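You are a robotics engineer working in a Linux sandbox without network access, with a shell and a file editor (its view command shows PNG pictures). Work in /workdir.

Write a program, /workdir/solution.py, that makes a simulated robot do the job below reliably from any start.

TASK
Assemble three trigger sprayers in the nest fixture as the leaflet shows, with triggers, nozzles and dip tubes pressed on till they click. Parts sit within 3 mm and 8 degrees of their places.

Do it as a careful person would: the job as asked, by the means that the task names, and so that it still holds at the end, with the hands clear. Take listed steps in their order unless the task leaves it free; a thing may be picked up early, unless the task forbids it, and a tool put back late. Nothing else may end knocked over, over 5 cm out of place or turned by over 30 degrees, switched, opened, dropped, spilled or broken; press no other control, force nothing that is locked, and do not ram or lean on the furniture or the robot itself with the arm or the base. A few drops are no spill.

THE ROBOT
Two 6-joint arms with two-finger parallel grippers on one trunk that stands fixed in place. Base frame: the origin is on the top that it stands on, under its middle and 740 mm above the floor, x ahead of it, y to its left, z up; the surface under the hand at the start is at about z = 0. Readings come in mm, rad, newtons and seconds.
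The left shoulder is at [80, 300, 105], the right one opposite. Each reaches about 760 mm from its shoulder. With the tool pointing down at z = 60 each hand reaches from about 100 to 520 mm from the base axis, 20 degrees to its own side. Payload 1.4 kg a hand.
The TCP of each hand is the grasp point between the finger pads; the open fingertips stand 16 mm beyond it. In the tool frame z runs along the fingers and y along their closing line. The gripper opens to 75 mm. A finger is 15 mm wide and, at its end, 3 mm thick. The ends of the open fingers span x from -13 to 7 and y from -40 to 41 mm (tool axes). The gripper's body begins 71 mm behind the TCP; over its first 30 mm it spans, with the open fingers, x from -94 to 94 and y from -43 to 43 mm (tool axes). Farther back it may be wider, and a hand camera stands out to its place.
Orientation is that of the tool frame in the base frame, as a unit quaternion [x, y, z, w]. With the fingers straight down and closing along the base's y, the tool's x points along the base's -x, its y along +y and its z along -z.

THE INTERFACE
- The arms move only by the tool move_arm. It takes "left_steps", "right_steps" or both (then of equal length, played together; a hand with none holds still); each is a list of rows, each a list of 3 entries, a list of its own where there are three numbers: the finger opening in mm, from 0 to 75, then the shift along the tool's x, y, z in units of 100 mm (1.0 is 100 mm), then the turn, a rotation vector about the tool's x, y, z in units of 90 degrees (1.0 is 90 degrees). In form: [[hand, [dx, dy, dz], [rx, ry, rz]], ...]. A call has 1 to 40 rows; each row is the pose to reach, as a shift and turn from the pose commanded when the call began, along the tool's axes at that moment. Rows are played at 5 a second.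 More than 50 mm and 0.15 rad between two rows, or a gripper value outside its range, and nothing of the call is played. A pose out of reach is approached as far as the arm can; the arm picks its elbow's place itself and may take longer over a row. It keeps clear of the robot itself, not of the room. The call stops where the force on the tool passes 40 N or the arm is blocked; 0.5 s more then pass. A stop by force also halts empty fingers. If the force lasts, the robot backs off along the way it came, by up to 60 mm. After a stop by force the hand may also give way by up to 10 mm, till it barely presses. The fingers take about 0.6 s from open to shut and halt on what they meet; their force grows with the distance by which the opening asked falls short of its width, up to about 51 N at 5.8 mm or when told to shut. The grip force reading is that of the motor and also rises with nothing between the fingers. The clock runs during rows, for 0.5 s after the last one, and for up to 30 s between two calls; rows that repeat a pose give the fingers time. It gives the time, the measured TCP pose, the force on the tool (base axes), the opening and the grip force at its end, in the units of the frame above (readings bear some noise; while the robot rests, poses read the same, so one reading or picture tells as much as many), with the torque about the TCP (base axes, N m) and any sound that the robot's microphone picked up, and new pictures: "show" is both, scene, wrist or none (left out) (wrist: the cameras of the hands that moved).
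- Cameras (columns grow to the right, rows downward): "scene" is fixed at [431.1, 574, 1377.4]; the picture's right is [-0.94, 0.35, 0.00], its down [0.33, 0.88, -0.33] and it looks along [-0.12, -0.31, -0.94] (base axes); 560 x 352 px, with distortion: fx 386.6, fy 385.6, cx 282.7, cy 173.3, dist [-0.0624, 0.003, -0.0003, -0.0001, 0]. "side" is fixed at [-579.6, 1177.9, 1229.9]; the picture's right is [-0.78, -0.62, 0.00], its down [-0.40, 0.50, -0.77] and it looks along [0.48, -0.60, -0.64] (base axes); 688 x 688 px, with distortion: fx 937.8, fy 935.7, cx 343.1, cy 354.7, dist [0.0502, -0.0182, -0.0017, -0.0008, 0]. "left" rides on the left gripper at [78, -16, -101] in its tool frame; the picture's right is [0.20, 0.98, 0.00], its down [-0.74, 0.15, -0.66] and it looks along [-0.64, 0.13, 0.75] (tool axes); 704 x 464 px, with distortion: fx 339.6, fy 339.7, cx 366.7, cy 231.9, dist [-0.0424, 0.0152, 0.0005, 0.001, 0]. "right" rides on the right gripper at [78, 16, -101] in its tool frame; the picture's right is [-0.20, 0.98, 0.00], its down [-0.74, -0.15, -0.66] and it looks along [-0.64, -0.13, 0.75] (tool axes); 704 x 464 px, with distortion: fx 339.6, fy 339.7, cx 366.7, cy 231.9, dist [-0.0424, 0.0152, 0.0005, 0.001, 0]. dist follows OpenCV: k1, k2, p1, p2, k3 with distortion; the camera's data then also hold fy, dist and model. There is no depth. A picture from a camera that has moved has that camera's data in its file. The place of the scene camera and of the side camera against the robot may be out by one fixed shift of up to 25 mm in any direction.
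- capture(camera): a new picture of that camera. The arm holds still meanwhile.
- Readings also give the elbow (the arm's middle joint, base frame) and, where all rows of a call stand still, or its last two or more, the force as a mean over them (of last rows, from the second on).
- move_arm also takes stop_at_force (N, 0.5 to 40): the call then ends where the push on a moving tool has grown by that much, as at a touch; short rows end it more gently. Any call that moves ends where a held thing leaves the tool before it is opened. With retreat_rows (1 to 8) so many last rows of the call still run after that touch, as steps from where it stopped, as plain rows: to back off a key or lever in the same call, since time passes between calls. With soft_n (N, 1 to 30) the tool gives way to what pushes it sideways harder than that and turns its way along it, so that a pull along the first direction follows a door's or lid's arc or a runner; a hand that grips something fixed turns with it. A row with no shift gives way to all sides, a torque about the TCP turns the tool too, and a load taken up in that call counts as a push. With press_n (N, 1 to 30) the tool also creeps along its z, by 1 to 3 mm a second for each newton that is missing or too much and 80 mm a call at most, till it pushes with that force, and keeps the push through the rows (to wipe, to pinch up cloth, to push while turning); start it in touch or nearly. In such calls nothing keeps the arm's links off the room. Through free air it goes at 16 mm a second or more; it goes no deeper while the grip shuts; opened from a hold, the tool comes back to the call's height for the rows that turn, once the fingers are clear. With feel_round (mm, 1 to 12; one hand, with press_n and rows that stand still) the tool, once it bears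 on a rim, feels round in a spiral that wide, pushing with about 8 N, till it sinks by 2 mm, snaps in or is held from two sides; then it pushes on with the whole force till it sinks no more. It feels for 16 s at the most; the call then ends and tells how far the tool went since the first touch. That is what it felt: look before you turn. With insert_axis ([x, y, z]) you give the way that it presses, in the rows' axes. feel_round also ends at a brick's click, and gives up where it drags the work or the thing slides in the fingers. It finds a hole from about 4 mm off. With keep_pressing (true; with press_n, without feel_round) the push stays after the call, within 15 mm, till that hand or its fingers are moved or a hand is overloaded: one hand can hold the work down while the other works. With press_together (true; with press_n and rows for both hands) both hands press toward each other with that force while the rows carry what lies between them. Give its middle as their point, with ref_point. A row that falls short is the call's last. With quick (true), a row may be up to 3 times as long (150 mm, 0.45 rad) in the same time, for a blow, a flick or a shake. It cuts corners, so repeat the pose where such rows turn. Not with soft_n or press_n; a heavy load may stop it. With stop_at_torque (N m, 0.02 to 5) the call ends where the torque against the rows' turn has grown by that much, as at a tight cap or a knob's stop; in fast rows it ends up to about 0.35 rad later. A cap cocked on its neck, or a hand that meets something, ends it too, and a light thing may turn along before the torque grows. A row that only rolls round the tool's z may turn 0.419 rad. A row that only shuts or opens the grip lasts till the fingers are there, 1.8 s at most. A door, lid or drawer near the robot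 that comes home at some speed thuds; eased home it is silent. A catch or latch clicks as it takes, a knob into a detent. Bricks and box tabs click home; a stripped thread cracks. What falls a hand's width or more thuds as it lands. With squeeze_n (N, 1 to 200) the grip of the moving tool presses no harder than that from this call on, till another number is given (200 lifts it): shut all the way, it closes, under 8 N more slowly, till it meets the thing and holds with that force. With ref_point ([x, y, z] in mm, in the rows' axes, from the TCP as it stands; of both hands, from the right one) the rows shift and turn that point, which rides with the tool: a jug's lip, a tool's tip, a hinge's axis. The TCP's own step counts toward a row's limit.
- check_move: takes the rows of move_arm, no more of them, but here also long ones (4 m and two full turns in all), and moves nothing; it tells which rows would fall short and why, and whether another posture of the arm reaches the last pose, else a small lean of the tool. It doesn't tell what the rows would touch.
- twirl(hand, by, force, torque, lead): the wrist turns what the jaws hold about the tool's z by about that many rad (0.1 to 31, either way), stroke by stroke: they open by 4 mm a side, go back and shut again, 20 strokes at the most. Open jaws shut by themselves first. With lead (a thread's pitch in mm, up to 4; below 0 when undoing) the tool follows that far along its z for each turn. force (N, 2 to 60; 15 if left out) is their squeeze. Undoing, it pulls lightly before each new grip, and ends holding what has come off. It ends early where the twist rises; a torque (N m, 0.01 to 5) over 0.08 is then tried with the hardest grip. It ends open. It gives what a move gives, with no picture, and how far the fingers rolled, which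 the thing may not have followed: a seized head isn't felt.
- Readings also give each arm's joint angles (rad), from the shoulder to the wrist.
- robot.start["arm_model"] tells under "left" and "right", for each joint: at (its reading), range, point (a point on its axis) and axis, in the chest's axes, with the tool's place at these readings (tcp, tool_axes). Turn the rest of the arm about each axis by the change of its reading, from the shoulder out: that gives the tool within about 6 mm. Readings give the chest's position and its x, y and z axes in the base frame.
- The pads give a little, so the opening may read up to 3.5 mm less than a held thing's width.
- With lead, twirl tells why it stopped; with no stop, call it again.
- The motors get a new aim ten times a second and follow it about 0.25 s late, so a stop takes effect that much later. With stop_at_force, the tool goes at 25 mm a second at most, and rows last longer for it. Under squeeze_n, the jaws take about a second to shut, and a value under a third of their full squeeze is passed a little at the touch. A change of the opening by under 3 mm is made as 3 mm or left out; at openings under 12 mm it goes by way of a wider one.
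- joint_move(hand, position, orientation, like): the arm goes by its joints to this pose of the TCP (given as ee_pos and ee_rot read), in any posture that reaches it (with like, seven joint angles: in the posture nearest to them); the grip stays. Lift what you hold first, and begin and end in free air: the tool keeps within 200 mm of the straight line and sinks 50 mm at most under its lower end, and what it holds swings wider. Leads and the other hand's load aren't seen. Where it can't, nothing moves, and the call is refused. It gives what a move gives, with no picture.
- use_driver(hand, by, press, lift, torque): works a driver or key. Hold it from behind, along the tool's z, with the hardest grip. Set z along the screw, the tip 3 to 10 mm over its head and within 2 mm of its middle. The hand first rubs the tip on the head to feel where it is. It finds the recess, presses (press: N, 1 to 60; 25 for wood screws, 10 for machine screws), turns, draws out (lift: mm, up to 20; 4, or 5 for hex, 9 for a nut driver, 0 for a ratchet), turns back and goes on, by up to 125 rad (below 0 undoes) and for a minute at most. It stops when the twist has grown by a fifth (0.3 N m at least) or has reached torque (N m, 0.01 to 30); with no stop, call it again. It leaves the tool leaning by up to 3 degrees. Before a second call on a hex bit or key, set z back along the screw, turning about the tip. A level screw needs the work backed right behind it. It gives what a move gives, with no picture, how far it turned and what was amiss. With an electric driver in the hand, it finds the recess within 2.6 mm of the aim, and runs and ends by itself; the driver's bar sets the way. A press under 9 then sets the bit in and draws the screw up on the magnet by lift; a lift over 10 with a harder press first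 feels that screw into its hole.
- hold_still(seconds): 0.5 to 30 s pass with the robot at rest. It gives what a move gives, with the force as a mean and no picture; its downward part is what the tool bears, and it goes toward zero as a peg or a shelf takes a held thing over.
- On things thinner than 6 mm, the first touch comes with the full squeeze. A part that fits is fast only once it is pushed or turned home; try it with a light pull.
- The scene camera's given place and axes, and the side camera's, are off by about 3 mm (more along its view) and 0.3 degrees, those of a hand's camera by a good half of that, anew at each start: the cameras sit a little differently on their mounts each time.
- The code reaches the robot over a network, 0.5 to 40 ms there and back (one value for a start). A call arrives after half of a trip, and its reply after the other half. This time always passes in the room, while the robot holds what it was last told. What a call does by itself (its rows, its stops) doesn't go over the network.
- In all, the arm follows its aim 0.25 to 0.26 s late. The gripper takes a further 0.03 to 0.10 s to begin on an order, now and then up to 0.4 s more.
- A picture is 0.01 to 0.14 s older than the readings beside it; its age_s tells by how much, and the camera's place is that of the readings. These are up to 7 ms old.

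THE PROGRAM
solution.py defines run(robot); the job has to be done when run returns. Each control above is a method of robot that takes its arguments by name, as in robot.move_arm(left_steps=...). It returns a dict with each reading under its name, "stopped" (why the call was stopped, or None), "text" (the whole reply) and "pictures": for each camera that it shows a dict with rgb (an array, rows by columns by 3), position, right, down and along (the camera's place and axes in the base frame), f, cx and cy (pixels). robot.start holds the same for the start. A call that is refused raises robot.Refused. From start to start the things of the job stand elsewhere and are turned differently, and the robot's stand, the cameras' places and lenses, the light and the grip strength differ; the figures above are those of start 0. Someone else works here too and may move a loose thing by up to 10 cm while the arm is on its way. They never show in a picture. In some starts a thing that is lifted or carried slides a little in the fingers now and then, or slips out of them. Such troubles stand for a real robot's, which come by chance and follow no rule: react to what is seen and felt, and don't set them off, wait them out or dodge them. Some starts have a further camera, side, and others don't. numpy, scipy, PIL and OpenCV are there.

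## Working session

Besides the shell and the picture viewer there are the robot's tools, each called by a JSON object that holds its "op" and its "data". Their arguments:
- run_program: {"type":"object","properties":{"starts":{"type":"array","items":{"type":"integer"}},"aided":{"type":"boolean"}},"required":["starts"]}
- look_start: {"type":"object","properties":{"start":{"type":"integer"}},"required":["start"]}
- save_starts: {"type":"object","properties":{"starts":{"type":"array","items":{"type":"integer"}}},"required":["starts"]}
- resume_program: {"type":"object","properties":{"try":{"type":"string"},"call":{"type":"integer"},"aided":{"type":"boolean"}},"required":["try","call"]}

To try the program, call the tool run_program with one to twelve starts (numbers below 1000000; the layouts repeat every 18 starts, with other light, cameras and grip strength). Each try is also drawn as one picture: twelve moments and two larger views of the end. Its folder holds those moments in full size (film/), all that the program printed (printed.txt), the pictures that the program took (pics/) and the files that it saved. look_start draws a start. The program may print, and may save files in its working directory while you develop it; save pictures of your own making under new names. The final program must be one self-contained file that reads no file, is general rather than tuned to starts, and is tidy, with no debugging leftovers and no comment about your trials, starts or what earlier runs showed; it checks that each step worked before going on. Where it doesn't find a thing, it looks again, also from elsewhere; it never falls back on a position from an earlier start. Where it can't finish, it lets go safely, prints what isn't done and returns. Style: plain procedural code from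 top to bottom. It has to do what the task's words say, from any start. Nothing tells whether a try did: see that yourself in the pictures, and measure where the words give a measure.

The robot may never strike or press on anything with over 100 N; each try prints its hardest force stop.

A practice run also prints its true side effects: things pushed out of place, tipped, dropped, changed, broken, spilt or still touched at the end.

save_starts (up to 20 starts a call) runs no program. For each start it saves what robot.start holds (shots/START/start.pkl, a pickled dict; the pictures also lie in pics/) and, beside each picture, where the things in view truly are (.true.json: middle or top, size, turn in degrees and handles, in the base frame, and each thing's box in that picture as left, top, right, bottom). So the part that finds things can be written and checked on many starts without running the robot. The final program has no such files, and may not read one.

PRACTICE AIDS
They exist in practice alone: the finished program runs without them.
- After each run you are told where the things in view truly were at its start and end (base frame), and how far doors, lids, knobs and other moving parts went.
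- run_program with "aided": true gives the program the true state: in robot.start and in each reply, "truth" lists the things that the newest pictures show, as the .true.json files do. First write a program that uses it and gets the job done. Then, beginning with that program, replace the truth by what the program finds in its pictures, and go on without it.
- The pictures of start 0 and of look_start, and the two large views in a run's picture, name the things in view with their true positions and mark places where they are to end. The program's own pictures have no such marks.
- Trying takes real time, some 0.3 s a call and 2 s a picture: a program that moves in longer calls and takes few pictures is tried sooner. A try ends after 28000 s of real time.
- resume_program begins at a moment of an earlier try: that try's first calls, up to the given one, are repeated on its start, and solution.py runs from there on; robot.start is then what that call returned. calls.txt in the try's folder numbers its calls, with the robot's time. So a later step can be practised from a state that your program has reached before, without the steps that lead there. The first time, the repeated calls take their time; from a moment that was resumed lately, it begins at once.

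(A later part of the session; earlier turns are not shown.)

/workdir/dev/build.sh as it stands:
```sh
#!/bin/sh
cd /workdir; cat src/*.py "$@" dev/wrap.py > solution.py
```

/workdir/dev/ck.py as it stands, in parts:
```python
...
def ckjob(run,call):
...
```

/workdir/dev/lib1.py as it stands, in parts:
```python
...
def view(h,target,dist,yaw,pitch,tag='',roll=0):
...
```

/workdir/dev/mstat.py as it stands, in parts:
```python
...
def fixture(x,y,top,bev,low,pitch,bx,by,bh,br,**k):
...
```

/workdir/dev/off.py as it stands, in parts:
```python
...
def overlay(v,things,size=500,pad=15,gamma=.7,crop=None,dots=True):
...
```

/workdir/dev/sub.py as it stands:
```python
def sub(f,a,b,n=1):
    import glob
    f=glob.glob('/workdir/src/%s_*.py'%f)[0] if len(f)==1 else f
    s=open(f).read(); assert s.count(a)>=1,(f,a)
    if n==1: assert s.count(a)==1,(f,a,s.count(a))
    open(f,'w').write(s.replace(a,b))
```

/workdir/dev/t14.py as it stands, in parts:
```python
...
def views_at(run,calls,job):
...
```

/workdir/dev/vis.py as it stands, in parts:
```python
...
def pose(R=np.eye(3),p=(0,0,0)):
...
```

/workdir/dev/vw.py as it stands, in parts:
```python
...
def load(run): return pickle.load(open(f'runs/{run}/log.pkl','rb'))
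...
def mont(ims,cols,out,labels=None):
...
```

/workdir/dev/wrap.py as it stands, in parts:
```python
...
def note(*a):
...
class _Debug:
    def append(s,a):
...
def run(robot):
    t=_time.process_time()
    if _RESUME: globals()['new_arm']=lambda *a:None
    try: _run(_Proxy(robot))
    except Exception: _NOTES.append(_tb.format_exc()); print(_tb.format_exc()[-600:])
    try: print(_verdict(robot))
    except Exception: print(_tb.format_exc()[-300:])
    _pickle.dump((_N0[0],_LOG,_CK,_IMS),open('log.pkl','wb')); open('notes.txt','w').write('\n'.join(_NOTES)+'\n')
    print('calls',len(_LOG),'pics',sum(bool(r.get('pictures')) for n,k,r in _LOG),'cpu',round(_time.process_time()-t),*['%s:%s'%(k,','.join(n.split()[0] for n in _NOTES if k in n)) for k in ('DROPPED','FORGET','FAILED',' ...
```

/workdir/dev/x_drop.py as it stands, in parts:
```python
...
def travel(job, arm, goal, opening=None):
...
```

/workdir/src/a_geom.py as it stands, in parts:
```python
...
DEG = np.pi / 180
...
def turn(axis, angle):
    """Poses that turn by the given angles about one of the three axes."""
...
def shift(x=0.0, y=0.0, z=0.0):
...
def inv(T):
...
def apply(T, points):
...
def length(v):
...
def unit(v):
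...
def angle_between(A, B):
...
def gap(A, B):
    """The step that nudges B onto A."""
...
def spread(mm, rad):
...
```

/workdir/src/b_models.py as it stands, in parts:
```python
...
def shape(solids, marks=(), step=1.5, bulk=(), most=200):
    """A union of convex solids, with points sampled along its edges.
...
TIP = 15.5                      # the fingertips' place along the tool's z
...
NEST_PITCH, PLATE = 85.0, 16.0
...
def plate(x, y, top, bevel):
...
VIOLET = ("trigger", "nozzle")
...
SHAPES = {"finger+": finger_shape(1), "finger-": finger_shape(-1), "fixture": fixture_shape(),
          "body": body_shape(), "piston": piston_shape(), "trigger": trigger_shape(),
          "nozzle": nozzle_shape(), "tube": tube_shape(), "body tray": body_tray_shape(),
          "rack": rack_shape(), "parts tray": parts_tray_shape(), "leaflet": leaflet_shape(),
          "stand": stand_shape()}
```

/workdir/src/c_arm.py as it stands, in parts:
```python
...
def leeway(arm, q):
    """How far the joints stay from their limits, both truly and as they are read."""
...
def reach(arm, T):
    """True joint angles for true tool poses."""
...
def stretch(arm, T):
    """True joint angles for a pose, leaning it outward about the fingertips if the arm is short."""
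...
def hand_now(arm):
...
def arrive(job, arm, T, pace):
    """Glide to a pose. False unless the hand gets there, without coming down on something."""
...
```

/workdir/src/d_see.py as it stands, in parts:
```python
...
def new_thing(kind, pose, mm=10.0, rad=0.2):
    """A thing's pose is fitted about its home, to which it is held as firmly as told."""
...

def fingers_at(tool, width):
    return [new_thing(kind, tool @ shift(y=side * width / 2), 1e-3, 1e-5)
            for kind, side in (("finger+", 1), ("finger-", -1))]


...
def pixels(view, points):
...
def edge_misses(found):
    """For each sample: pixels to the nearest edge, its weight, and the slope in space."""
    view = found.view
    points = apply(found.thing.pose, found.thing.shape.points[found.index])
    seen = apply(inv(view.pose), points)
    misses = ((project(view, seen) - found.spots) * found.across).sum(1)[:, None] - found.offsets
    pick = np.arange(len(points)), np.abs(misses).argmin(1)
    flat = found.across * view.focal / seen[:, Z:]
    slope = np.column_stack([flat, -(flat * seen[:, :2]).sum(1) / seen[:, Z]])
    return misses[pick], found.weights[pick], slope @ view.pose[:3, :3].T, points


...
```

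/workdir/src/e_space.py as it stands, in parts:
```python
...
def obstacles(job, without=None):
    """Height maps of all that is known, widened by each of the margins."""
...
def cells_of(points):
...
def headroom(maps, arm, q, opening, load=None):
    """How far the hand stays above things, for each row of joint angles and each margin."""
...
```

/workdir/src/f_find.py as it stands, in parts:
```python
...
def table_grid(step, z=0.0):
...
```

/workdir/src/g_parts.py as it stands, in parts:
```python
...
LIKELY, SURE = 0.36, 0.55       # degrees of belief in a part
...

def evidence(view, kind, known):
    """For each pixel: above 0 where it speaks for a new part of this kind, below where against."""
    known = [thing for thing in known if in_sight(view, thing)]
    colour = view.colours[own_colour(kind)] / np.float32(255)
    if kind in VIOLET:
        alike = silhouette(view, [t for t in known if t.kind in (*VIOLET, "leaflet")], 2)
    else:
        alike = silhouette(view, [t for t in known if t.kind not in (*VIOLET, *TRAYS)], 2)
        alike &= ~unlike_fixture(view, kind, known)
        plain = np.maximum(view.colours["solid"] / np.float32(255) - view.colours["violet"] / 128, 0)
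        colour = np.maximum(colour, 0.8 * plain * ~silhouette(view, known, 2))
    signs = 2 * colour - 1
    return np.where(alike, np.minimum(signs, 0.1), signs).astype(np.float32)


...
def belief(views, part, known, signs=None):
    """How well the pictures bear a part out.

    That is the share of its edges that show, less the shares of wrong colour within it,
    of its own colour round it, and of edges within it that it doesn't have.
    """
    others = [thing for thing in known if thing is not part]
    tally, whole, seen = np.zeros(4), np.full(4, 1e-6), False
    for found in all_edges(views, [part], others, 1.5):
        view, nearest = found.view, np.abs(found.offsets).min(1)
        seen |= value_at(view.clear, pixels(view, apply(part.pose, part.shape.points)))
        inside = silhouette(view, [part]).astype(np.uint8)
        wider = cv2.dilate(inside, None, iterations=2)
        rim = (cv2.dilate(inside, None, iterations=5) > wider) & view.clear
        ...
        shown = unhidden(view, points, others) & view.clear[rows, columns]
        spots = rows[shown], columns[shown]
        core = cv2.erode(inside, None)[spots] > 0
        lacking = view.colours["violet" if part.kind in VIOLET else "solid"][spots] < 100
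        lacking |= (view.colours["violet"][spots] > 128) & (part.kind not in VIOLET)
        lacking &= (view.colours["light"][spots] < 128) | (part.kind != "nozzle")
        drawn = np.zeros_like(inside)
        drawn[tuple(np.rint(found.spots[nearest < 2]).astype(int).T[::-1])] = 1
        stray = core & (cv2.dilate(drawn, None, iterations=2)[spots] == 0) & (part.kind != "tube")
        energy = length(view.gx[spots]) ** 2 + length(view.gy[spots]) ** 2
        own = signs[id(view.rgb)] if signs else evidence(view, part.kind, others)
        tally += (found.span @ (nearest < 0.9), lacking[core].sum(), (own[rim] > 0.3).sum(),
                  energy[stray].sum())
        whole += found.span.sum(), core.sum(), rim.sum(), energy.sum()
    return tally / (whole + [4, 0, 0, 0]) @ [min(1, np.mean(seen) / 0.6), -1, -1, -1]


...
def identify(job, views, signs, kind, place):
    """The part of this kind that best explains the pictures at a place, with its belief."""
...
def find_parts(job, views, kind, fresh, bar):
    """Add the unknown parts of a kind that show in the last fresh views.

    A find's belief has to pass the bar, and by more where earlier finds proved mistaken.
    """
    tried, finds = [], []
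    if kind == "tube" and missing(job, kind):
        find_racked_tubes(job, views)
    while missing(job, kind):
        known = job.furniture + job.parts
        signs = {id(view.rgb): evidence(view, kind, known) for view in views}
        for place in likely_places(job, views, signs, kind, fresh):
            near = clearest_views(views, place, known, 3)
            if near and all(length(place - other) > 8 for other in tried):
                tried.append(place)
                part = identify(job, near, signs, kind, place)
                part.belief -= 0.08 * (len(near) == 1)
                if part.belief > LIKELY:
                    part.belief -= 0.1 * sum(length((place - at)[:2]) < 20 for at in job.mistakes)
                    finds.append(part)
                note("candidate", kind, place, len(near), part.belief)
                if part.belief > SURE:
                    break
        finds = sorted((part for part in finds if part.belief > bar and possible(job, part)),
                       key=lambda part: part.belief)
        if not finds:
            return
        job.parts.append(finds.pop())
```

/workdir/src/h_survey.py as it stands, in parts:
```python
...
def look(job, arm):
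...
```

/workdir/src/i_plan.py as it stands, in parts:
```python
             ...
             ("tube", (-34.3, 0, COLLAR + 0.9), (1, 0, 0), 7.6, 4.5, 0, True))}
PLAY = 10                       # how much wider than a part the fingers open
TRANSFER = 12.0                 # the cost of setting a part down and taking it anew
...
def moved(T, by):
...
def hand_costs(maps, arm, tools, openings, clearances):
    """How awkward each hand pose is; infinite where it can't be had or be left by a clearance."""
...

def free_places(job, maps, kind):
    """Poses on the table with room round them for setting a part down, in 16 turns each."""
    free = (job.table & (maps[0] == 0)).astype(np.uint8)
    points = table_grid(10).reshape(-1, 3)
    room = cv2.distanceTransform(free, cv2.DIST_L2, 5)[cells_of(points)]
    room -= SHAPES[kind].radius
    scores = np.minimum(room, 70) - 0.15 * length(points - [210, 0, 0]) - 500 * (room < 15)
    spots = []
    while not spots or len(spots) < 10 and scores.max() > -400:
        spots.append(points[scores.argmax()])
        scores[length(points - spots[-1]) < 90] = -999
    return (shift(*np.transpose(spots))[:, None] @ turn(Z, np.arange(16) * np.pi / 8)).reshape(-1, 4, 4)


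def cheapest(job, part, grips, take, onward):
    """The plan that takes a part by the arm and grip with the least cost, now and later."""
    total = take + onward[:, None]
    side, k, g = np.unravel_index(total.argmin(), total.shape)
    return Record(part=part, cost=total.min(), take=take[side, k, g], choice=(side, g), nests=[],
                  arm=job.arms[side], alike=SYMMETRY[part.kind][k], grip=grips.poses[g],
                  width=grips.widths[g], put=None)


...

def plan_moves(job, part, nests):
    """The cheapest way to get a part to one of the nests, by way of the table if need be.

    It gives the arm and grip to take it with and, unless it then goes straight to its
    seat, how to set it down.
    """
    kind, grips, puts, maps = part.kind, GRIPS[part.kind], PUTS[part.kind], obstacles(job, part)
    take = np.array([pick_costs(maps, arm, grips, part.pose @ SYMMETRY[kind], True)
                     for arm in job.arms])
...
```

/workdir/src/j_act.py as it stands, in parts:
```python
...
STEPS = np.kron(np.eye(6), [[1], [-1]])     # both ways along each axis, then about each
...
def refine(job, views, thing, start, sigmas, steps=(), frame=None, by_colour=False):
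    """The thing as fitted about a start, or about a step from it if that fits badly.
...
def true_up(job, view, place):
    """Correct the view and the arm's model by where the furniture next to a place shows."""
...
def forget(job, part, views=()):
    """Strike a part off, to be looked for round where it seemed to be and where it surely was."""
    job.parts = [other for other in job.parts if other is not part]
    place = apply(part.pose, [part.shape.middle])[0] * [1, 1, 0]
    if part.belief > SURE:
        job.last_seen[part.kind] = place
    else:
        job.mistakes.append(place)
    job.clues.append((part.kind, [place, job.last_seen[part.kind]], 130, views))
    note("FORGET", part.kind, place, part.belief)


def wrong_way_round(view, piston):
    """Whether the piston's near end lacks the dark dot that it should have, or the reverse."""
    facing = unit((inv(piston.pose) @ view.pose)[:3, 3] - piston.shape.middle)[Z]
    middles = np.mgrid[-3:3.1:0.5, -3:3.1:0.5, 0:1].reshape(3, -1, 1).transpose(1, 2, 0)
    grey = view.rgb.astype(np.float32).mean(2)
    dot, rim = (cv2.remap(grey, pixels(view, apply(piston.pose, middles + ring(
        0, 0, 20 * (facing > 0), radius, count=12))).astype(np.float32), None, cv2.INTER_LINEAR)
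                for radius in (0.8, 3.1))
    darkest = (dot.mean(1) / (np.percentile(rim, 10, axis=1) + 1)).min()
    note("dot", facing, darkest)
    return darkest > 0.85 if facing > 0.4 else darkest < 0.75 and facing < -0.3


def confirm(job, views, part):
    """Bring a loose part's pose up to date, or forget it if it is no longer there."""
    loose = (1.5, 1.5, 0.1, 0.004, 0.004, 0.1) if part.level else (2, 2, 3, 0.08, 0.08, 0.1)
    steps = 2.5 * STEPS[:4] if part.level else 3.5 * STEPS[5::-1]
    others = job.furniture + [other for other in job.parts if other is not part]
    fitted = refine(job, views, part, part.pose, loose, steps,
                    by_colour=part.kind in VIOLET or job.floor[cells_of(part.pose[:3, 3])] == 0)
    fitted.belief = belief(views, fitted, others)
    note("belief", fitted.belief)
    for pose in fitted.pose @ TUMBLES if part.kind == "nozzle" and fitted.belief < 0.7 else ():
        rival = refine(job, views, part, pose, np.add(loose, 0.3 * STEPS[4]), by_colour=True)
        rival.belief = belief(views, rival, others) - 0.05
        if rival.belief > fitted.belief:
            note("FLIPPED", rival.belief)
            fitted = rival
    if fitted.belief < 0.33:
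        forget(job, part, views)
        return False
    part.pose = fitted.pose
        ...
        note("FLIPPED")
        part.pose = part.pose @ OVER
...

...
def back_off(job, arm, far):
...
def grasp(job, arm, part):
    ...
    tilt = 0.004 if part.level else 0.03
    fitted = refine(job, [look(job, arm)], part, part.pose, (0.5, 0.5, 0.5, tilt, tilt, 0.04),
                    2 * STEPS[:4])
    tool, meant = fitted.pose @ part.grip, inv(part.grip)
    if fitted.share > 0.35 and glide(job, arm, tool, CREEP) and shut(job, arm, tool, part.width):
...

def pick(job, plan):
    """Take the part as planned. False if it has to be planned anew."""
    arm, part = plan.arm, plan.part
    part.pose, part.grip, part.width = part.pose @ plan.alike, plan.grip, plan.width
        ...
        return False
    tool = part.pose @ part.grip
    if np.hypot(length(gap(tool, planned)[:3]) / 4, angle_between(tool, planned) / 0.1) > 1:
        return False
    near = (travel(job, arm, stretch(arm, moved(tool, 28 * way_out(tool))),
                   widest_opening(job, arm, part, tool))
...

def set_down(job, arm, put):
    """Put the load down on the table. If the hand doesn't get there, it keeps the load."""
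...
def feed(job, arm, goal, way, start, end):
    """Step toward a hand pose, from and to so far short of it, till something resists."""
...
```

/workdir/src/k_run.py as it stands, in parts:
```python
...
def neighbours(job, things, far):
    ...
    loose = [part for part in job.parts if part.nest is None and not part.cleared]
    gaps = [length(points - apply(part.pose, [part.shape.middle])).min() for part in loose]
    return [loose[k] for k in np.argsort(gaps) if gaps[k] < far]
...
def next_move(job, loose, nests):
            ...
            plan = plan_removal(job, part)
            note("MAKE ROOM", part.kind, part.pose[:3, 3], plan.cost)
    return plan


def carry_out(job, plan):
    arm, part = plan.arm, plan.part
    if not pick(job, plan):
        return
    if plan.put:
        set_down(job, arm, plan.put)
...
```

```bash
cd /workdir && export OMP_NUM_THREADS=1; cat > dev/t17.py <<'E'
from t14 import *
ims=[]
for run,calls,ck,P in (('028_start163',[211,213,246],209,[361,-23,21.]),('027_start147',[232,239,257],232,[345,26,21.])):
    job=ckjob(run,ck); V=views_at(run,calls,job)
    for v in V:
        u=np.rint(pixels(v,np.array([P]))[0]).astype(int); s=np.s_[max(0,u[1]-35):u[1]+35,max(0,u[0]-35):u[0]+35]
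        gx,gy=v.gx[s].astype(float),v.gy[s].astype(float); c=np.array([.5,.5,-1])
        g=np.hypot(length(gx),length(gy))/v.grain; h=np.hypot(gx@c,gy@c)/v.grain
        print(v.call,v.grain,np.median(g),np.median(h),np.median(np.abs(v.gx[::4,::4]@c)))
        for im in (v.rgb[s],np.dstack([v.colours['yellow'][s]]*3),np.dstack([(g*25).clip(0,255).astype(np.uint8)]*3),np.dstack([(h*100).clip(0,255).astype(np.uint8)]*3)):
            ims.append(cv2.resize(im,(190,190),interpolation=cv2.INTER_CUBIC))
mont(ims,8,'view/a.png')
E
python3 dev/t17.py
```

```text
211 19.849433241279208 8.788900670340897 0.6066467708382927 5.0
213 16.431676725154983 6.88839603840631 0.8871510790372952 4.5
246 18.57417562100671 5.763830246860925 0.6150291615567651 4.5
232 37.107950630558946 3.11589262958231 0.5643101070132178 9.5
239 23.280893453645632 4.371895302326619 0.40862472972361497 5.5
257 22.11334438749598 5.315793848036079 0.4496639154788014 5.5
```

View /workdir/view/a.png

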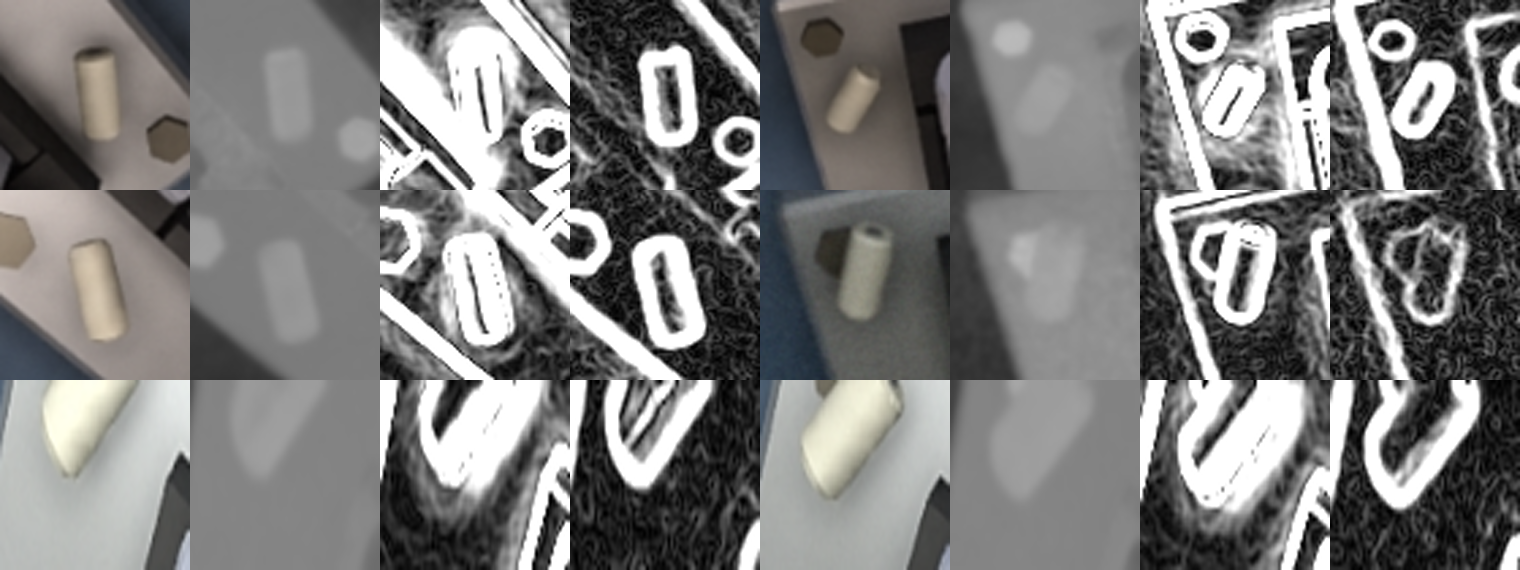

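```bash
cd /workdir/dev && cat > p.py <<'E'
from sub import sub
sub('g','''def evidence(view, kind, known):''','''def by_hue(job, views, kind, place):
    """The views, with their edges taken from the hue where a piston lies on the pale plate."""
    if kind != "piston" or job.floor[cells_of(place)] != PLATE:
        return views
    mix = np.float32(np.outer([1, 1, -2], [1.2] * 3) + 0.2 * np.eye(3))
    return [Record(**{**vars(view), "gx": view.gx @ mix, "gy": view.gy @ mix}) for view in views]


def evidence(view, kind, known):''')
sub('g','part = identify(job, near, signs, kind, place)','part = identify(job, by_hue(job, near, kind, place), signs, kind, place)')
sub('d','''def fingers_at(''','''def middle_of(thing):
    return apply(thing.pose, [thing.shape.middle])[0]


def fingers_at(''')
sub('d','''    pick = np.arange(len(points)), np.abs(misses).argmin(1)''','''    nearest = np.arange(len(points)), np.abs(misses).argmin(1)''')
sub('d','misses[pick], found.weights[pick]','misses[nearest], found.weights[nearest]')
sub('j','place = apply(part.pose, [part.shape.middle])[0] * [1, 1, 0]','place = middle_of(part) * [1, 1, 0]')
sub('k','length(points - apply(part.pose, [part.shape.middle])).min()','length(points - middle_of(part)).min()')
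sub('j','''    fitted = refine(job, views, part, part.pose, loose, steps,
                    by_colour=part.kind in VIOLET or job.floor[cells_of(part.pose[:3, 3])] == 0)
    fitted.belief = belief(views, fitted, others)
''','''    sights = by_hue(job, views, part.kind, middle_of(part))
    fitted = refine(job, sights, part, part.pose, loose, steps,
                    by_colour=part.kind in VIOLET or job.floor[cells_of(part.pose[:3, 3])] == 0)
    fitted.belief = belief(sights, fitted, others)
''')
sub('j','''    fitted = refine(job, [look(job, arm)], part, part.pose, (0.5, 0.5, 0.5, tilt, tilt, 0.04),
                    2 * STEPS[:4])
''','''    fitted = refine(job, by_hue(job, [look(job, arm)], part.kind, middle_of(part)), part, part.pose,
                    (0.5, 0.5, 0.5, tilt, tilt, 0.04), 2 * STEPS[:4])
''')
s=open('/workdir/src/j_act.py').read()
a,b=s.index('def wrong_way_round'),s.index('def confirm')
s=s[:a]+s[a:b].replace('facing','end_on')+s[b:]
open('/workdir/src/j_act.py','w').write(s)
sub('j','''def pick(job, plan):
    """Take the part as planned. False if it has to be planned anew."""
''','''def inspect(job, plan):
    """Look at the part from near its grip. False if it has gone, or has to be planned anew."""
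''')
sub('j','''    tool = part.pose @ part.grip
    if np.hypot(length(gap(tool, planned)[:3]) / 4, angle_between(tool, planned) / 0.1) > 1:
        return False
''','''    return length(gap(part.pose @ part.grip, planned) / spread(4, 0.1)) < 1


def pick(job, arm, part):
    """Take the part by its planned grip. It gives whether the hand then holds it."""
    tool = part.pose @ part.grip
''')
sub('j','''def set_down(job, arm, put):''','''def sweep(job, arm, part, stroke):
    """Push the part along with the fingertips, and have it looked for where that leaves it."""
    tool = part.pose @ part.grip
    if travel(job, arm, stretch(arm, shift(z=28) @ tool), NARROW) and arrive(job, arm, tool, 3):
        feed(job, arm, moved(tool, stroke), unit(stroke), length(stroke), 0)
        part.pose = hand_now(arm) @ inv(part.grip)
    arm.failures.append((tool, 25))
    back_off(job, arm, 28)
    forget(job, part)


def set_down(job, arm, put):''')
sub('i','''PLAY = 10 ''','''NARROW = 5                      # the opening at which the fingertips sweep a part along
PLAY = 10 ''')
sub('i','width=grips.widths[g], put=None)','width=grips.widths[g], put=None, stroke=None)')
sub('i','''def plan_moves(job, part, nests):''','''def plan_sweep(job, part):
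    """The best stroke of the fingertips for pushing a hemmed-in part out into the open."""
    maps, points = obstacles(job, part), apply(part.pose, part.shape.points)
    foot = shift(*middle_of(part)[:2], points[:, Z].min() + 2.5)
    headings, yaws, leans = np.mgrid[0:360:6, -90:91:90, -30:16:15].reshape(3, -1) * DEG
    ways = turn(Z, headings)[:, :3, X]
    behind = ways * (((points - foot[:3, 3]) @ ways.T).min(0)[:, None] - 12)
    starts = moved(foot @ turn(Z, headings + yaws + np.pi) @ turn(Y, np.pi + leans), behind)
    starts, strokes = starts @ shift(z=-TIP), np.arange(8, 130, 8)[:, None, None] * ways
    path = points[::4] + strokes[:, :, None]
    blocked = np.mean(path[..., Z] < maps[0][cells_of(path)] - 2, 2) > 0.05
    room = open_room(job, maps)[cells_of(foot[:3, 3] + strokes)]
    costs = []
    for arm in job.arms:
        along = np.full(blocked.shape, np.inf)
        along[~blocked] = hand_costs(maps, arm, moved(starts, strokes)[~blocked], [NARROW], [])
        costs.append(hand_costs(obstacles(job), arm, starts, [NARROW], [np.array([0, 0, 30])])
                     + np.maximum.accumulate(along) + np.maximum(35 - room, 0))
    side, far, k = np.unravel_index(np.argmin(costs), np.shape(costs))
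    return Record(part=part, cost=np.min(costs) if np.min(costs) < 70 else np.inf, put=None,
                  arm=job.arms[side], alike=np.eye(4), grip=inv(part.pose) @ starts[k], width=0,
                  stroke=strokes[far, k])


def plan_moves(job, part, nests):''')
sub('i','''def free_places(job, maps, kind):
    """Poses on the table with room round them for setting a part down, in 16 turns each."""
    free = (job.table & (maps[0] == 0)).astype(np.uint8)
    points = table_grid(10).reshape(-1, 3)
    room = cv2.distanceTransform(free, cv2.DIST_L2, 5)[cells_of(points)]
    room -= SHAPES[kind].radius
''','''def open_room(job, maps):
    """A map of how far the bare table reaches round each place."""
    return cv2.distanceTransform((job.table & (maps[0] == 0)).astype(np.uint8), cv2.DIST_L2, 5)


def free_places(job, maps, kind):
    """Poses on the table with room round them for setting a part down, in 16 turns each."""
    points = table_grid(10).reshape(-1, 3)
    room = open_room(job, maps)[cells_of(points)] - SHAPES[kind].radius
''')
sub('k','''            note("MAKE ROOM", part.kind, part.pose[:3, 3], plan.cost)
    return plan
''','''            note("MAKE ROOM", part.kind, part.pose[:3, 3], plan.cost)
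    for part in loose:
        if np.isinf(plan.cost):
            plan = plan_sweep(job, part)
            note("SWEEP", part.kind, plan.cost, plan.stroke)
    return plan
''')
sub('k','''    if not pick(job, plan):
        return
''','''    if not inspect(job, plan):
        return
    if plan.stroke is not None:
        sweep(job, arm, part, plan.stroke)
        return
    if not pick(job, arm, part):
        return
''')
E
python3 p.py; cd ..; sed -i "s/('DROPPED','FORGET',/('DROPPED','SWEEP','FORGET',/" dev/wrap.py; grep -l _RESUME dev/*; cat > dev/t18.py <<'E'
from t14 import *
import off
off.note=lambda *a: print('  ',*a) if a[0] in('candidate','belief') and a[-1]>.25 or a[0]=='belief' else None
job=ckjob('028_start162',473); p=[p for p in job.parts if p.kind=='nozzle' and p.nest is None][0]
t=time.time(); pl=plan_sweep(job,p); print(time.time()-t,pl.cost,pl.arm.name,pl.stroke); print(p.pose@pl.grip)
for run,ck,Ss,C in (('028_start163',209,([211],[211,213,215]),[246,318]),('027_start147',232,([232],[286],[232,239,241]),[257,241])):
    job=ckjob(run,ck); P=[p for p in job.parts if p.kind!='piston' or p.nest is not None or p.pose[1,3]<-100]
    for S in Ss:
        job.parts=list(P); W=views_at(run,S,job); print(S)
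        find_parts(job,W,'piston',len(W),LIKELY); print([(middle_of(p),p.pose[:3,2],p.belief) for p in job.parts[len(P):]])
    p=job.parts[-1]
    for c in C:
        v=views_at(run,[c],job); true_up(job,v[0],middle_of(p)); confirm(job,v,p); print(c,middle_of(p))
E
OMP_NUM_THREADS=1 python3 dev/t18.py
```

```text
dev/wrap.py
0.2572455406188965 inf left [8. 0. 0.]
[[ -0.    -1.    -0.   431.73]
 [ -0.87   0.     0.5  123.37]
 [ -0.5    0.    -0.87  31.96]
 [  0.     0.     0.     1.  ]]
[211]
[]
[211, 213, 215]
[]
   belief 0.0
246 [367.43 185.93  61.  ]
   belief 0.0
318 [367.43 185.93  61.  ]
[232]
   candidate piston [348.  26.  25.] 1 0.5379250589211937
   candidate piston [336.  35.  25.] 1 0.5381205395627529
   candidate piston [468.  83.   9.] 1 0.33981148883129453
   candidate piston [444. 209.   9.] 1 0.45070669886246656
[(array([341.33,  28.5 ,  20.94]), array([ 0.9 , -0.43,  0.  ]), np.float64(0.5381205395627529))]
[286]
   candidate piston [348.  26.  25.] 1 0.43888117694116874
   candidate piston [336.  35.  25.] 1 0.4305598978222854
   candidate piston [438. 221.   9.] 1 0.45329997958318174
   candidate piston [423. 203.  25.] 1 0.3797720555825111
[(array([442.84, 217.68,   4.9 ]), array([-0.98,  0.21, -0.  ]), np.float64(0.45329997958318174))]
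[232, 239, 241]
   candidate piston [336.  35.  25.] 3 0.2865665553507053
[]
   belief 0.7239767586264901
257 [367.07 150.58  60.89]
   belief 0.709624029016198
241 [367.24 150.85  60.97]
```

```bash
cd /workdir; grep -nE "PLATE =|PLATE,|^FINGER" -A6 src/b_models.py | head -50; grep -n '"piston"' -B1 -A3 src/b_models.py; cat > dev/t18.py <<'E'
from t14 import *
import off
src=open('src/g_parts.py').read().replace("    return tally / (whole","    TAL[:]=[tally/whole]\n    return tally / (whole"); off.TAL=[0]; exec(src,vars(off))
ims=[]
for run,ck,C,P,yaw in (('028_start163',209,[211,213,246,318],[361,-23,21],-36),('027_start147',232,[232,239,257,241],[345,26,21],-25)):
    job=ckjob(run,ck); job.parts=[p for p in job.parts if p.kind!='piston' or p.nest is not None]
    for c in C:
        v=views_at(run,[c],job); true_up(job,v[0],np.array(P))
        for hue in (0,1):
            p=new_thing('piston',shift(*P)@turn(Z,yaw*DEG)@turn(Y,np.pi/2)@shift(z=-10)); w=by_hue(job,v,'piston',np.array(P)) if hue else v
            f=refine(job,w,p,p.pose,(1.5, 1.5, 0.1, 0.004, 0.004, 0.1),2.5*STEPS[:4]); b=off.belief(w,f,job.furniture+job.parts)
            print(c,hue,middle_of(f),round(f.share,2),round(b,2),off.TAL[0]); ims.append(overlay(v[0],[f],190,8,crop=[f]))
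mont(ims,8,'view/a.png')
E
OMP_NUM_THREADS=1 python3 dev/t18.py
```

```text
73:FINGER = np.array([             # z, back, front, inner face, outer face
74-    [TIP, -5.95, 6.1, -0.09, 2.85], [-11.1, -29.1, 6.1, 0.75, 7.65],
75-    [-42, -57, 6.5, 2.83, 20.3], [-52, -68, 6.6, 3.5, 23.5], [-70, -94, 6.6, 3.5, 23.5]])
76-
77-
78-def finger_shape(side):
79-    levels = [rect(back, front, side * inner, side * outer, z)
--
87:NEST_PITCH, PLATE = 85.0, 16.0
88-
89-
90-def pockets(pitch, floor):
91-    solids = []
92-    for y in (-pitch, 0, pitch):
93-        near, far = y - 21.55, y + 21.55
--
108:    bolts = [ring(x, y, PLATE, 6, count=6) + ring(x, y, PLATE + 3.4, 6, count=6)
109-             for x in (-36.5, 36.5) for y in (-128, 128)]
110:    return shape([plate(48.55, 140.05, PLATE, 2.1)] + pockets(NEST_PITCH, PLATE) + bolts, step=3)
111-
112-
113-def lathe(axis, x, z, *steps):
114-    """A round solid from pairs of (place along the axis, radius)."""
115-    return sum((ring(x, 0, at, r) if axis == Z else ring(at, 0, z, r, X) for at, r in steps), [])
116-
199-SHAPES = {"finger+": finger_shape(1), "finger-": finger_shape(-1), "fixture": fixture_shape(),
200:          "body": body_shape(), "piston": piston_shape(), "trigger": trigger_shape(),
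201-          "nozzle": nozzle_shape(), "tube": tube_shape(), "body tray": body_tray_shape(),
202-          "rack": rack_shape(), "parts tray": parts_tray_shape(), "leaflet": leaflet_shape(),
203-          "stand": stand_shape()}
211 0 [361.34 -21.98  21.01] 0.52 0.36 [0.55 0.   0.   0.15]
211 1 [361.12 -22.14  21.  ] 0.39 0.28 [0.41 0.   0.   0.1 ]
213 0 [360.82 -22.43  21.01] 0.48 0.43 [0.52 0.   0.   0.04]
213 1 [361.05 -22.26  21.02] 0.62 0.57 [0.68 0.   0.   0.04]
246 0 [360.92 -21.93  21.  ] 0.62 0.26 [0.66 0.   0.   0.34]
246 1 [361.35 -22.35  21.  ] 0.42 0.18 [0.45 0.   0.   0.24]
318 0 [360.98 -21.83  20.99] 0.62 0.27 [0.65 0.   0.   0.34]
318 1 [361.06 -22.55  21.01] 0.36 0.17 [0.38 0.   0.   0.18]
232 0 [344.2   26.2   21.01] 0.62 0.55 [0.66 0.   0.   0.06]
232 1 [344.28  26.27  21.01] 0.61 0.55 [0.65 0.   0.   0.05]
239 0 [344.15  26.75  21.  ] 0.69 0.16 [0.78 0.   0.   0.45]
239 1 [344.17  25.72  21.  ] 0.7 0.39 [0.79 0.   0.   0.18]
257 0 [344.1   26.67  21.  ] 0.67 0.22 [0.73 0.   0.   0.44]
257 1 [344.35  25.97  21.  ] 0.59 0.38 [0.64 0.   0.   0.19]
241 0 [344.07  26.19  21.  ] 0.61 0.44 [0.67 0.   0.   0.15]
241 1 [344.01  25.49  21.  ] 0.48 0.25 [0.52 0.   0.   0.21]
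```

View /workdir/view/a.png

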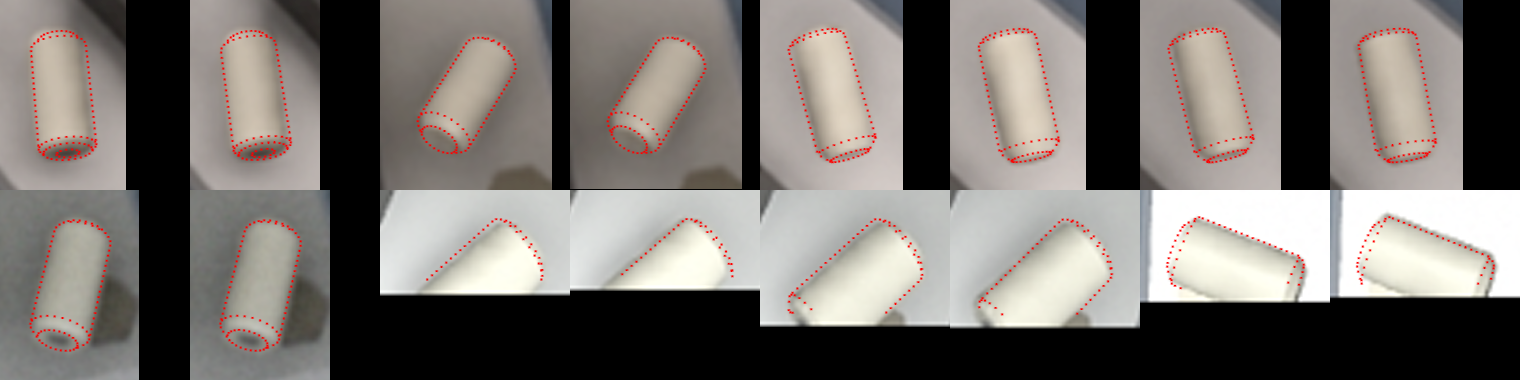

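```bash
cd /workdir/dev && cat > p.py <<'E'
from sub import sub
s=open('/workdir/src/g_parts.py').read()
s=s[:s.index('def by_hue')]+s[s.index('def evidence'):]
open('/workdir/src/g_parts.py','w').write(s)
sub('g','by_hue(job, near, kind, place)','near')
sub('j','''    sights = by_hue(job, views, part.kind, middle_of(part))
''','')
sub('j','refine(job, sights,','refine(job, views,')
sub('j','belief(sights,','belief(views,')
sub('j','''    fitted = refine(job, by_hue(job, [look(job, arm)], part.kind, middle_of(part)), part, part.pose,
                    (0.5, 0.5, 0.5, tilt, tilt, 0.04), 2 * STEPS[:4])
''','''    fitted = refine(job, [look(job, arm)], part, part.pose, (0.5, 0.5, 0.5, tilt, tilt, 0.04),
                    2 * STEPS[:4])
''')
sub('g','''iterations=2)[spots] == 0) & (part.kind != "tube")''','''iterations=2)[spots] == 0)''')
sub('g','''    return tally / (whole + [4, 0, 0, 0]) @ [min(1, np.mean(seen) / 0.6), -1, -1, -1]''',
'''    faint = part.kind == "piston" and abs(middle_of(part)[Z] - PLATE - 7) < 5
    return tally / (whole + [4, 0, 0, 0]) @ [min(1, np.mean(seen) / 0.6), -1, -1,
                                             0 if part.kind == "tube" else -0.2 if faint else -1]''')
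sub('g','''    of its own colour round it, and of edges within it that it doesn't have.
''','''    of its own colour round it, and of edges within it that it doesn't have. The last tells
    little where mere shading rivals the outline: on a tube, or a piston on the pale plate.
''')
E
python3 p.py; cd ..; cat > dev/t18.py <<'E'
from t14 import *
import off
off.note=lambda *a: print('  ',*a) if a[0] in('candidate','belief') and a[-1]>.3 or a[0]=='belief' else None
for run,ck,Ss,C in (('028_start163',209,([211],[211,213,215]),[246,318]),('027_start147',232,([232],[286],[232,239,241]),[257,241])):
    job=ckjob(run,ck); P=[p for p in job.parts if p.kind!='piston' or p.nest is not None or abs(p.pose[1,3]+120)<5]
    for S in Ss:
        job.parts=list(P); W=views_at(run,S,job); print(S)
        find_parts(job,W,'piston',len(W),LIKELY); print([(middle_of(p),p.pose[:3,2],round(p.belief,2)) for p in job.parts[len(P):]])
    p=job.parts[len(P)]
    for c in C:
        v=views_at(run,[c],job); true_up(job,v[0],middle_of(p)); confirm(job,v,p); print(c,middle_of(p))
E
OMP_NUM_THREADS=1 python3 dev/t18.py
cat > dev/t19.py <<'E'
from t14 import *
job=ckjob('028_start162',473); p=[p for p in job.parts if p.kind=='nozzle' and p.nest is None][0]
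maps=obstacles(job,p); print(p.pose, job.fixture.pose[:3,3])
im=cv2.applyColorMap((obstacles(job)[0][600:900,780:1080].astype(int)*2.5).clip(0,255).astype(np.uint8),cv2.COLORMAP_TURBO)
cv2.imwrite('view/a.png',cv2.resize(im[::-1,::-1],None,fx=2,fy=2,interpolation=0))
for a in job.arms:
  for lean in (-30,-15,0,15,30):
    T=np.array([shift(x,y,18.5)@turn(Y,np.pi+lean*DEG)@shift(z=-TIP) for y in (133,138,142) for x in (475,450,420,390)])
    q=reach(a,T); print(a.name,lean,leeway(a,q)[:1],headroom(maps,a,q,5)[:,0].round(0))
E
OMP_NUM_THREADS=1 python3 dev/t19.py
```

```text
[211]
   candidate piston [366. -28.  25.] 1 0.4728016563143837
   candidate piston [354. -19.  25.] 1 0.450210898195989
[(array([361.49, -23.71,  20.92]), array([-0.79,  0.62, -0.  ]), np.float64(0.47))]
[211, 213, 215]
   candidate piston [366. -28.  25.] 3 0.5467584952131855
   candidate piston [354. -19.  25.] 2 0.5457147796251309
[(array([361.7 , -23.73,  20.92]), array([ 0.79, -0.61,  0.  ]), np.float64(0.55))]
   belief 0.5412586480386933
246 [360.93 -21.96  20.91]
   belief 0.5341518119231331
318 [360.98 -21.83  20.91]
[232]
   candidate piston [348.  26.  25.] 1 0.5892603447207495
[(array([341.52,  28.42,  20.92]), array([ 0.91, -0.42,  0.  ]), np.float64(0.59))]
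[286]
   candidate piston [348.  26.  25.] 1 0.5104618712596719
   candidate piston [336.  35.  25.] 1 0.5054450398805667
   candidate piston [438. 221.   9.] 1 0.45329997958318174
   candidate piston [423. 203.  25.] 1 0.35637761102630067
[(array([344.27,  28.82,  20.89]), array([-0.91,  0.41,  0.  ]), np.float64(0.51))]
[232, 239, 241]
   candidate piston [348.  26.  25.] 3 0.5828830825317753
[(array([343.78,  25.78,  20.91]), array([ 0.91, -0.42,  0.  ]), np.float64(0.58))]
   belief 0.5793844482662054
257 [344.15  26.68  20.91]
   belief 0.6710833149620703
241 [344.6   25.94  20.91]
[[ -0.12   0.99   0.   453.21]
 [ -0.99  -0.12   0.   131.12]
 [  0.    -0.     1.    16.04]
 [  0.     0.     0.     1.  ]] [426.47  98.84   0.02]
left -30 [0.97] [-16. -12.  -1.  -1. -16. -12.  -1.  -1. -16. -12.  -1.  -1.]
left -15 [0.55] [-6. -2.  1.  1. -6. -2.  1.  1. -6. -1.  1.  1.]
left 0 [0.02] [-23.  -3.   0.   0. -22.   0.   0.   0. -22.   0.   0.   0.]
left 15 [-0.35] [-17.  -7. -10. -11. -21.  -8.  -4. -11. -37. -10.  -4. -11.]
left 30 [-0.53] [-56. -36. -30. -29. -74. -50. -30. -26. -82. -62. -29. -24.]
right -30 [-0.2] [-75. -46.  -2.  -1. -75. -34.  -3.  -1. -78. -35.  -4.  -1.]
right -15 [-0.2] [-67. -84. -82. -31. -76. -87. -83. -29. -88. -90. -79. -31.]
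right 0 [-0.2] [-33. -29. -39. -43. -33. -30. -41. -45. -34. -30. -53. -44.]
right 15 [-0.22] [-75. -79. -57. -53. -77. -68. -57. -53. -79. -60. -58. -54.]
right 30 [-0.38] [-85. -83. -76. -73. -87. -83. -78. -74. -89. -84. -80. -75.]
```

View /workdir/view/a.png

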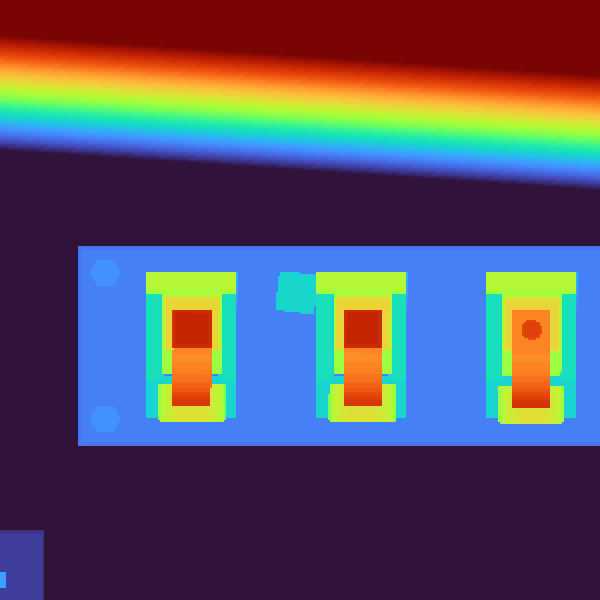

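```bash
cd /workdir/dev && cat > p.py <<'E'
s=open('/workdir/src/i_plan.py').read()
a,b=s.index('def plan_sweep'),s.index('def plan_moves')
s=s[:a]+'''def plan_sweep(job, part):
    """The best stroke of the fingertips for pushing a hemmed-in part out into the open."""
    maps, middle = obstacles(job, part), middle_of(part)
    points = apply(part.pose, part.shape.points) - middle
    heading, yaw, lean, high = np.mgrid[0:360:6, 90:271:90, -30:16:15, 0:2].reshape(4, -1)
    ways = turn(Z, heading * DEG)[:, :3, X]
    tips = middle + ways * ((points @ ways.T).min(0)[:, None] - 11)
    tips[:, Z] += np.where(high, points[:, Z].max() - 6, points[:, Z].min() + 3.5)
    starts = moved(turn(Z, (heading + yaw) * DEG) @ turn(Y, np.pi + lean * DEG), tips)
    starts, strokes = starts @ shift(z=-TIP), np.arange(8, 150, 8)[:, None, None] * ways
    path = middle + points[::4] * [0.7, 0.7, 1] + strokes[:, :, None]
    free = np.mean(path[..., Z] < maps[0][cells_of(path)] - 2.0, 2) < 0.05
    room = open_room(job, maps)[cells_of(middle + strokes)]
    costs = []
    for arm in job.arms:
        along = np.full(free.shape, np.inf)
        along[free] = hand_costs(maps, arm, moved(starts, strokes)[free], [NARROW], [])
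        costs.append(hand_costs(obstacles(job), arm, starts, [NARROW], [np.array([0, 0, 30])])
                     + np.maximum.accumulate(along) + np.maximum(35 - room, 0) + 3 * high)
    side, far, k = np.unravel_index(np.argmin(costs), np.shape(costs))
    return Record(part=part, cost=np.min(costs) if np.min(costs) < 70 else np.inf, put=None,
                  arm=job.arms[side], alike=np.eye(4), grip=inv(part.pose) @ starts[k], width=0,
                  stroke=strokes[far, k])


'''+s[b:]
open('/workdir/src/i_plan.py','w').write(s)
E
python3 p.py; cd ..; cat > dev/t19.py <<'E'
from t14 import *
job=ckjob('028_start162',473); p=[p for p in job.parts if p.kind=='nozzle' and p.nest is None][0]
t=time.time(); pl=plan_sweep(job,p); print(time.time()-t,pl.cost,pl.arm.name,pl.stroke); print(p.pose@pl.grip@shift(z=TIP))
E
OMP_NUM_THREADS=1 python3 dev/t19.py; grep -rn "_RESUME" --include=* -l . 2>/dev/null | grep -v runs | head; grep -n checkpoint runs/028_start162/notes.txt | tail -12 | tr '\n' ' '; sed -n 470,476p runs/028_start162/calls.txt | cut -c1-100
```

```text
0.9060721397399902 45.384126340887406 left [-7.61 -2.47  0.  ]
[[ -0.3    0.95   0.08 474.43]
 [  0.92   0.31  -0.25 138.01]
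 [ -0.26  -0.    -0.97  25.74]
 [  0.     0.     0.     1.  ]]
./solution.py
./dev/wrap.py
706:416 checkpoint 755:445 checkpoint 804:473 checkpoint 811:475 checkpoint 818:477 checkpoint 825:479 checkpoint 828:479 checkpoint 857:499 checkpoint 908:531 checkpoint 937:551 checkpoint 973:569 checkpoint 1027:602 checkpoint 470 768.6 s move_arm
471 770.0 s move_arm
472 771.1 s move_arm
473 771.8 s move_arm
474 774.8 s move_arm
475 775.6 s move_arm
476 777.5 s move_arm
```

```bash
cd /workdir/dev && cat > p.py <<'E'
from sub import sub
sub('i','''    heading, yaw, lean, high = np.mgrid[0:360:6, 90:271:90, -30:16:15, 0:2].reshape(4, -1)
    ways = turn(Z, heading * DEG)[:, :3, X]
    tips = middle + ways * ((points @ ways.T).min(0)[:, None] - 11)
''','''    heading, yaw, lean, aside, high = np.mgrid[0:360:6, 90:271:90, -30:16:15, -5:6:5,
                                               0:2].reshape(5, -1)
    ways, sides = turn(Z, heading * DEG)[:, :3, :2].transpose(2, 0, 1)
    tips = middle + ways * ((points @ ways.T).min(0)[:, None] - 11) + sides * aside[:, None]
''')
sub('i','np.maximum.accumulate(along) + np.maximum(35 - room, 0) + 3 * high)','''np.maximum.accumulate(along) + 3 * high + np.abs(aside)
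                     + np.interp(room, (0, 10, 35), (70, 25, 0)))''')
E
python3 p.py; cd ..; OMP_NUM_THREADS=1 python3 dev/t19.py; cat > dev/res.py <<'E'
"""dev/res.py RUN CALL : append the checkpoint to solution.py, for resume_program"""
import sys,pickle,base64
n0,L,CK,IMS=pickle.load(open('/workdir/runs/%s/log.pkl'%sys.argv[1],'rb')); c=int(sys.argv[2])
open('/workdir/solution.py','a').write('_RESUME=(%d,%r)\n'%(c,base64.b64encode(CK[c])))
E
dev/build.sh; python3 dev/res.py 028_start162 473
```

```text
1.8989102840423584 12.043735861826018 left [-117.38   24.95    0.  ]
[[ -0.94   0.21   0.25 474.01]
 [  0.2    0.98  -0.05 131.81]
 [ -0.26   0.    -0.97  25.74]
 [  0.     0.     0.     1.  ]]
```

{"op": "resume_program", "data": {"try": "028_start162", "call": 473, "aided": true}}

```text
start 162: the program ran to its end; ended at 1184 s after 274 calls; force stops 0; side effects: none; picture: runs/029_start162/film.png
truly, at the start (base frame, mm): sprayer body middle [438.0, 565.0, 35.0], turned 78.0 degrees; pump piston middle [153.0, 13.0, 10.0], turned 55.0 degrees; sprayer body middle [196.0, 475.0, 32.0], turned -29.0 degrees; pump piston middle [197.0, -158.0, 10.0], turned 154.0 degrees; sprayer body middle [521.0, 382.0, 35.0], turned -60.0 degrees; pump piston middle [208.0, -277.0, 10.0], turned 22.0 degrees; blue trigger middle [309.0, -120.0, 15.0], turned -128.0 degrees; blue nozzle middle [313.0, -41.0, 8.0], turned -167.0 degrees; dip tube middle [285.0, 384.0, 20.0], turned -90.0 degrees; blue trigger middle [167.0, -233.0, 7.0], turned 168.0 degrees; blue nozzle middle [271.0, 90.0, 8.0], turned 3.0 degrees; dip tube middle [285.0, 336.0, 20.0], turned -90.0 degrees; blue trigger middle [144.0, -36.0, 7.0], turned -158.0 degrees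; blue nozzle middle [335.0, 102.0, 8.0], turned 151.0 degrees; dip tube middle [285.0, 288.0, 20.0], turned -90.0 degrees; leaflet middle [611.0, 116.0, 133.0], turned -94.0 degrees
truly, at the end (base frame, mm): sprayer body middle [422.0, 15.0, 51.0], turned -90.0 degrees; pump piston middle [417.0, 185.0, 61.0], turned 117.0 degrees; sprayer body middle [422.0, 100.0, 51.0], turned -90.0 degrees; pump piston middle [417.0, 14.0, 61.0], turned 70.0 degrees; sprayer body middle [422.0, 185.0, 51.0], turned -90.0 degrees; pump piston middle [418.0, 101.0, 61.0], turned -30.0 degrees; blue trigger middle [420.0, 100.0, 76.0], turned -90.0 degrees; blue nozzle middle [435.0, 15.0, 84.0], turned -1.0 degrees; dip tube middle [344.0, 14.0, 45.0], turned -90.0 degrees; blue trigger middle [420.0, 185.0, 76.0], turned -90.0 degrees; blue nozzle middle [435.0, 185.0, 84.0], turned 90.0 degrees; dip tube middle [344.0, 100.0, 45.0], turned -90.0 degrees; blue trigger middle [420.0, 15.0, 76.0], turned -90.0 degrees; blue nozzle middle [435.0, 100.0, 84.0], turned 180.0 degrees; dip tube middle [344.0, 185.0, 45.0], turned -90.0 degrees
VERDICT OK []
calls 273 pics 47 cpu 17 SWEEP:473 FORGET:515 PUT ASIDE:529 MAKE ROOM:473,517
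```

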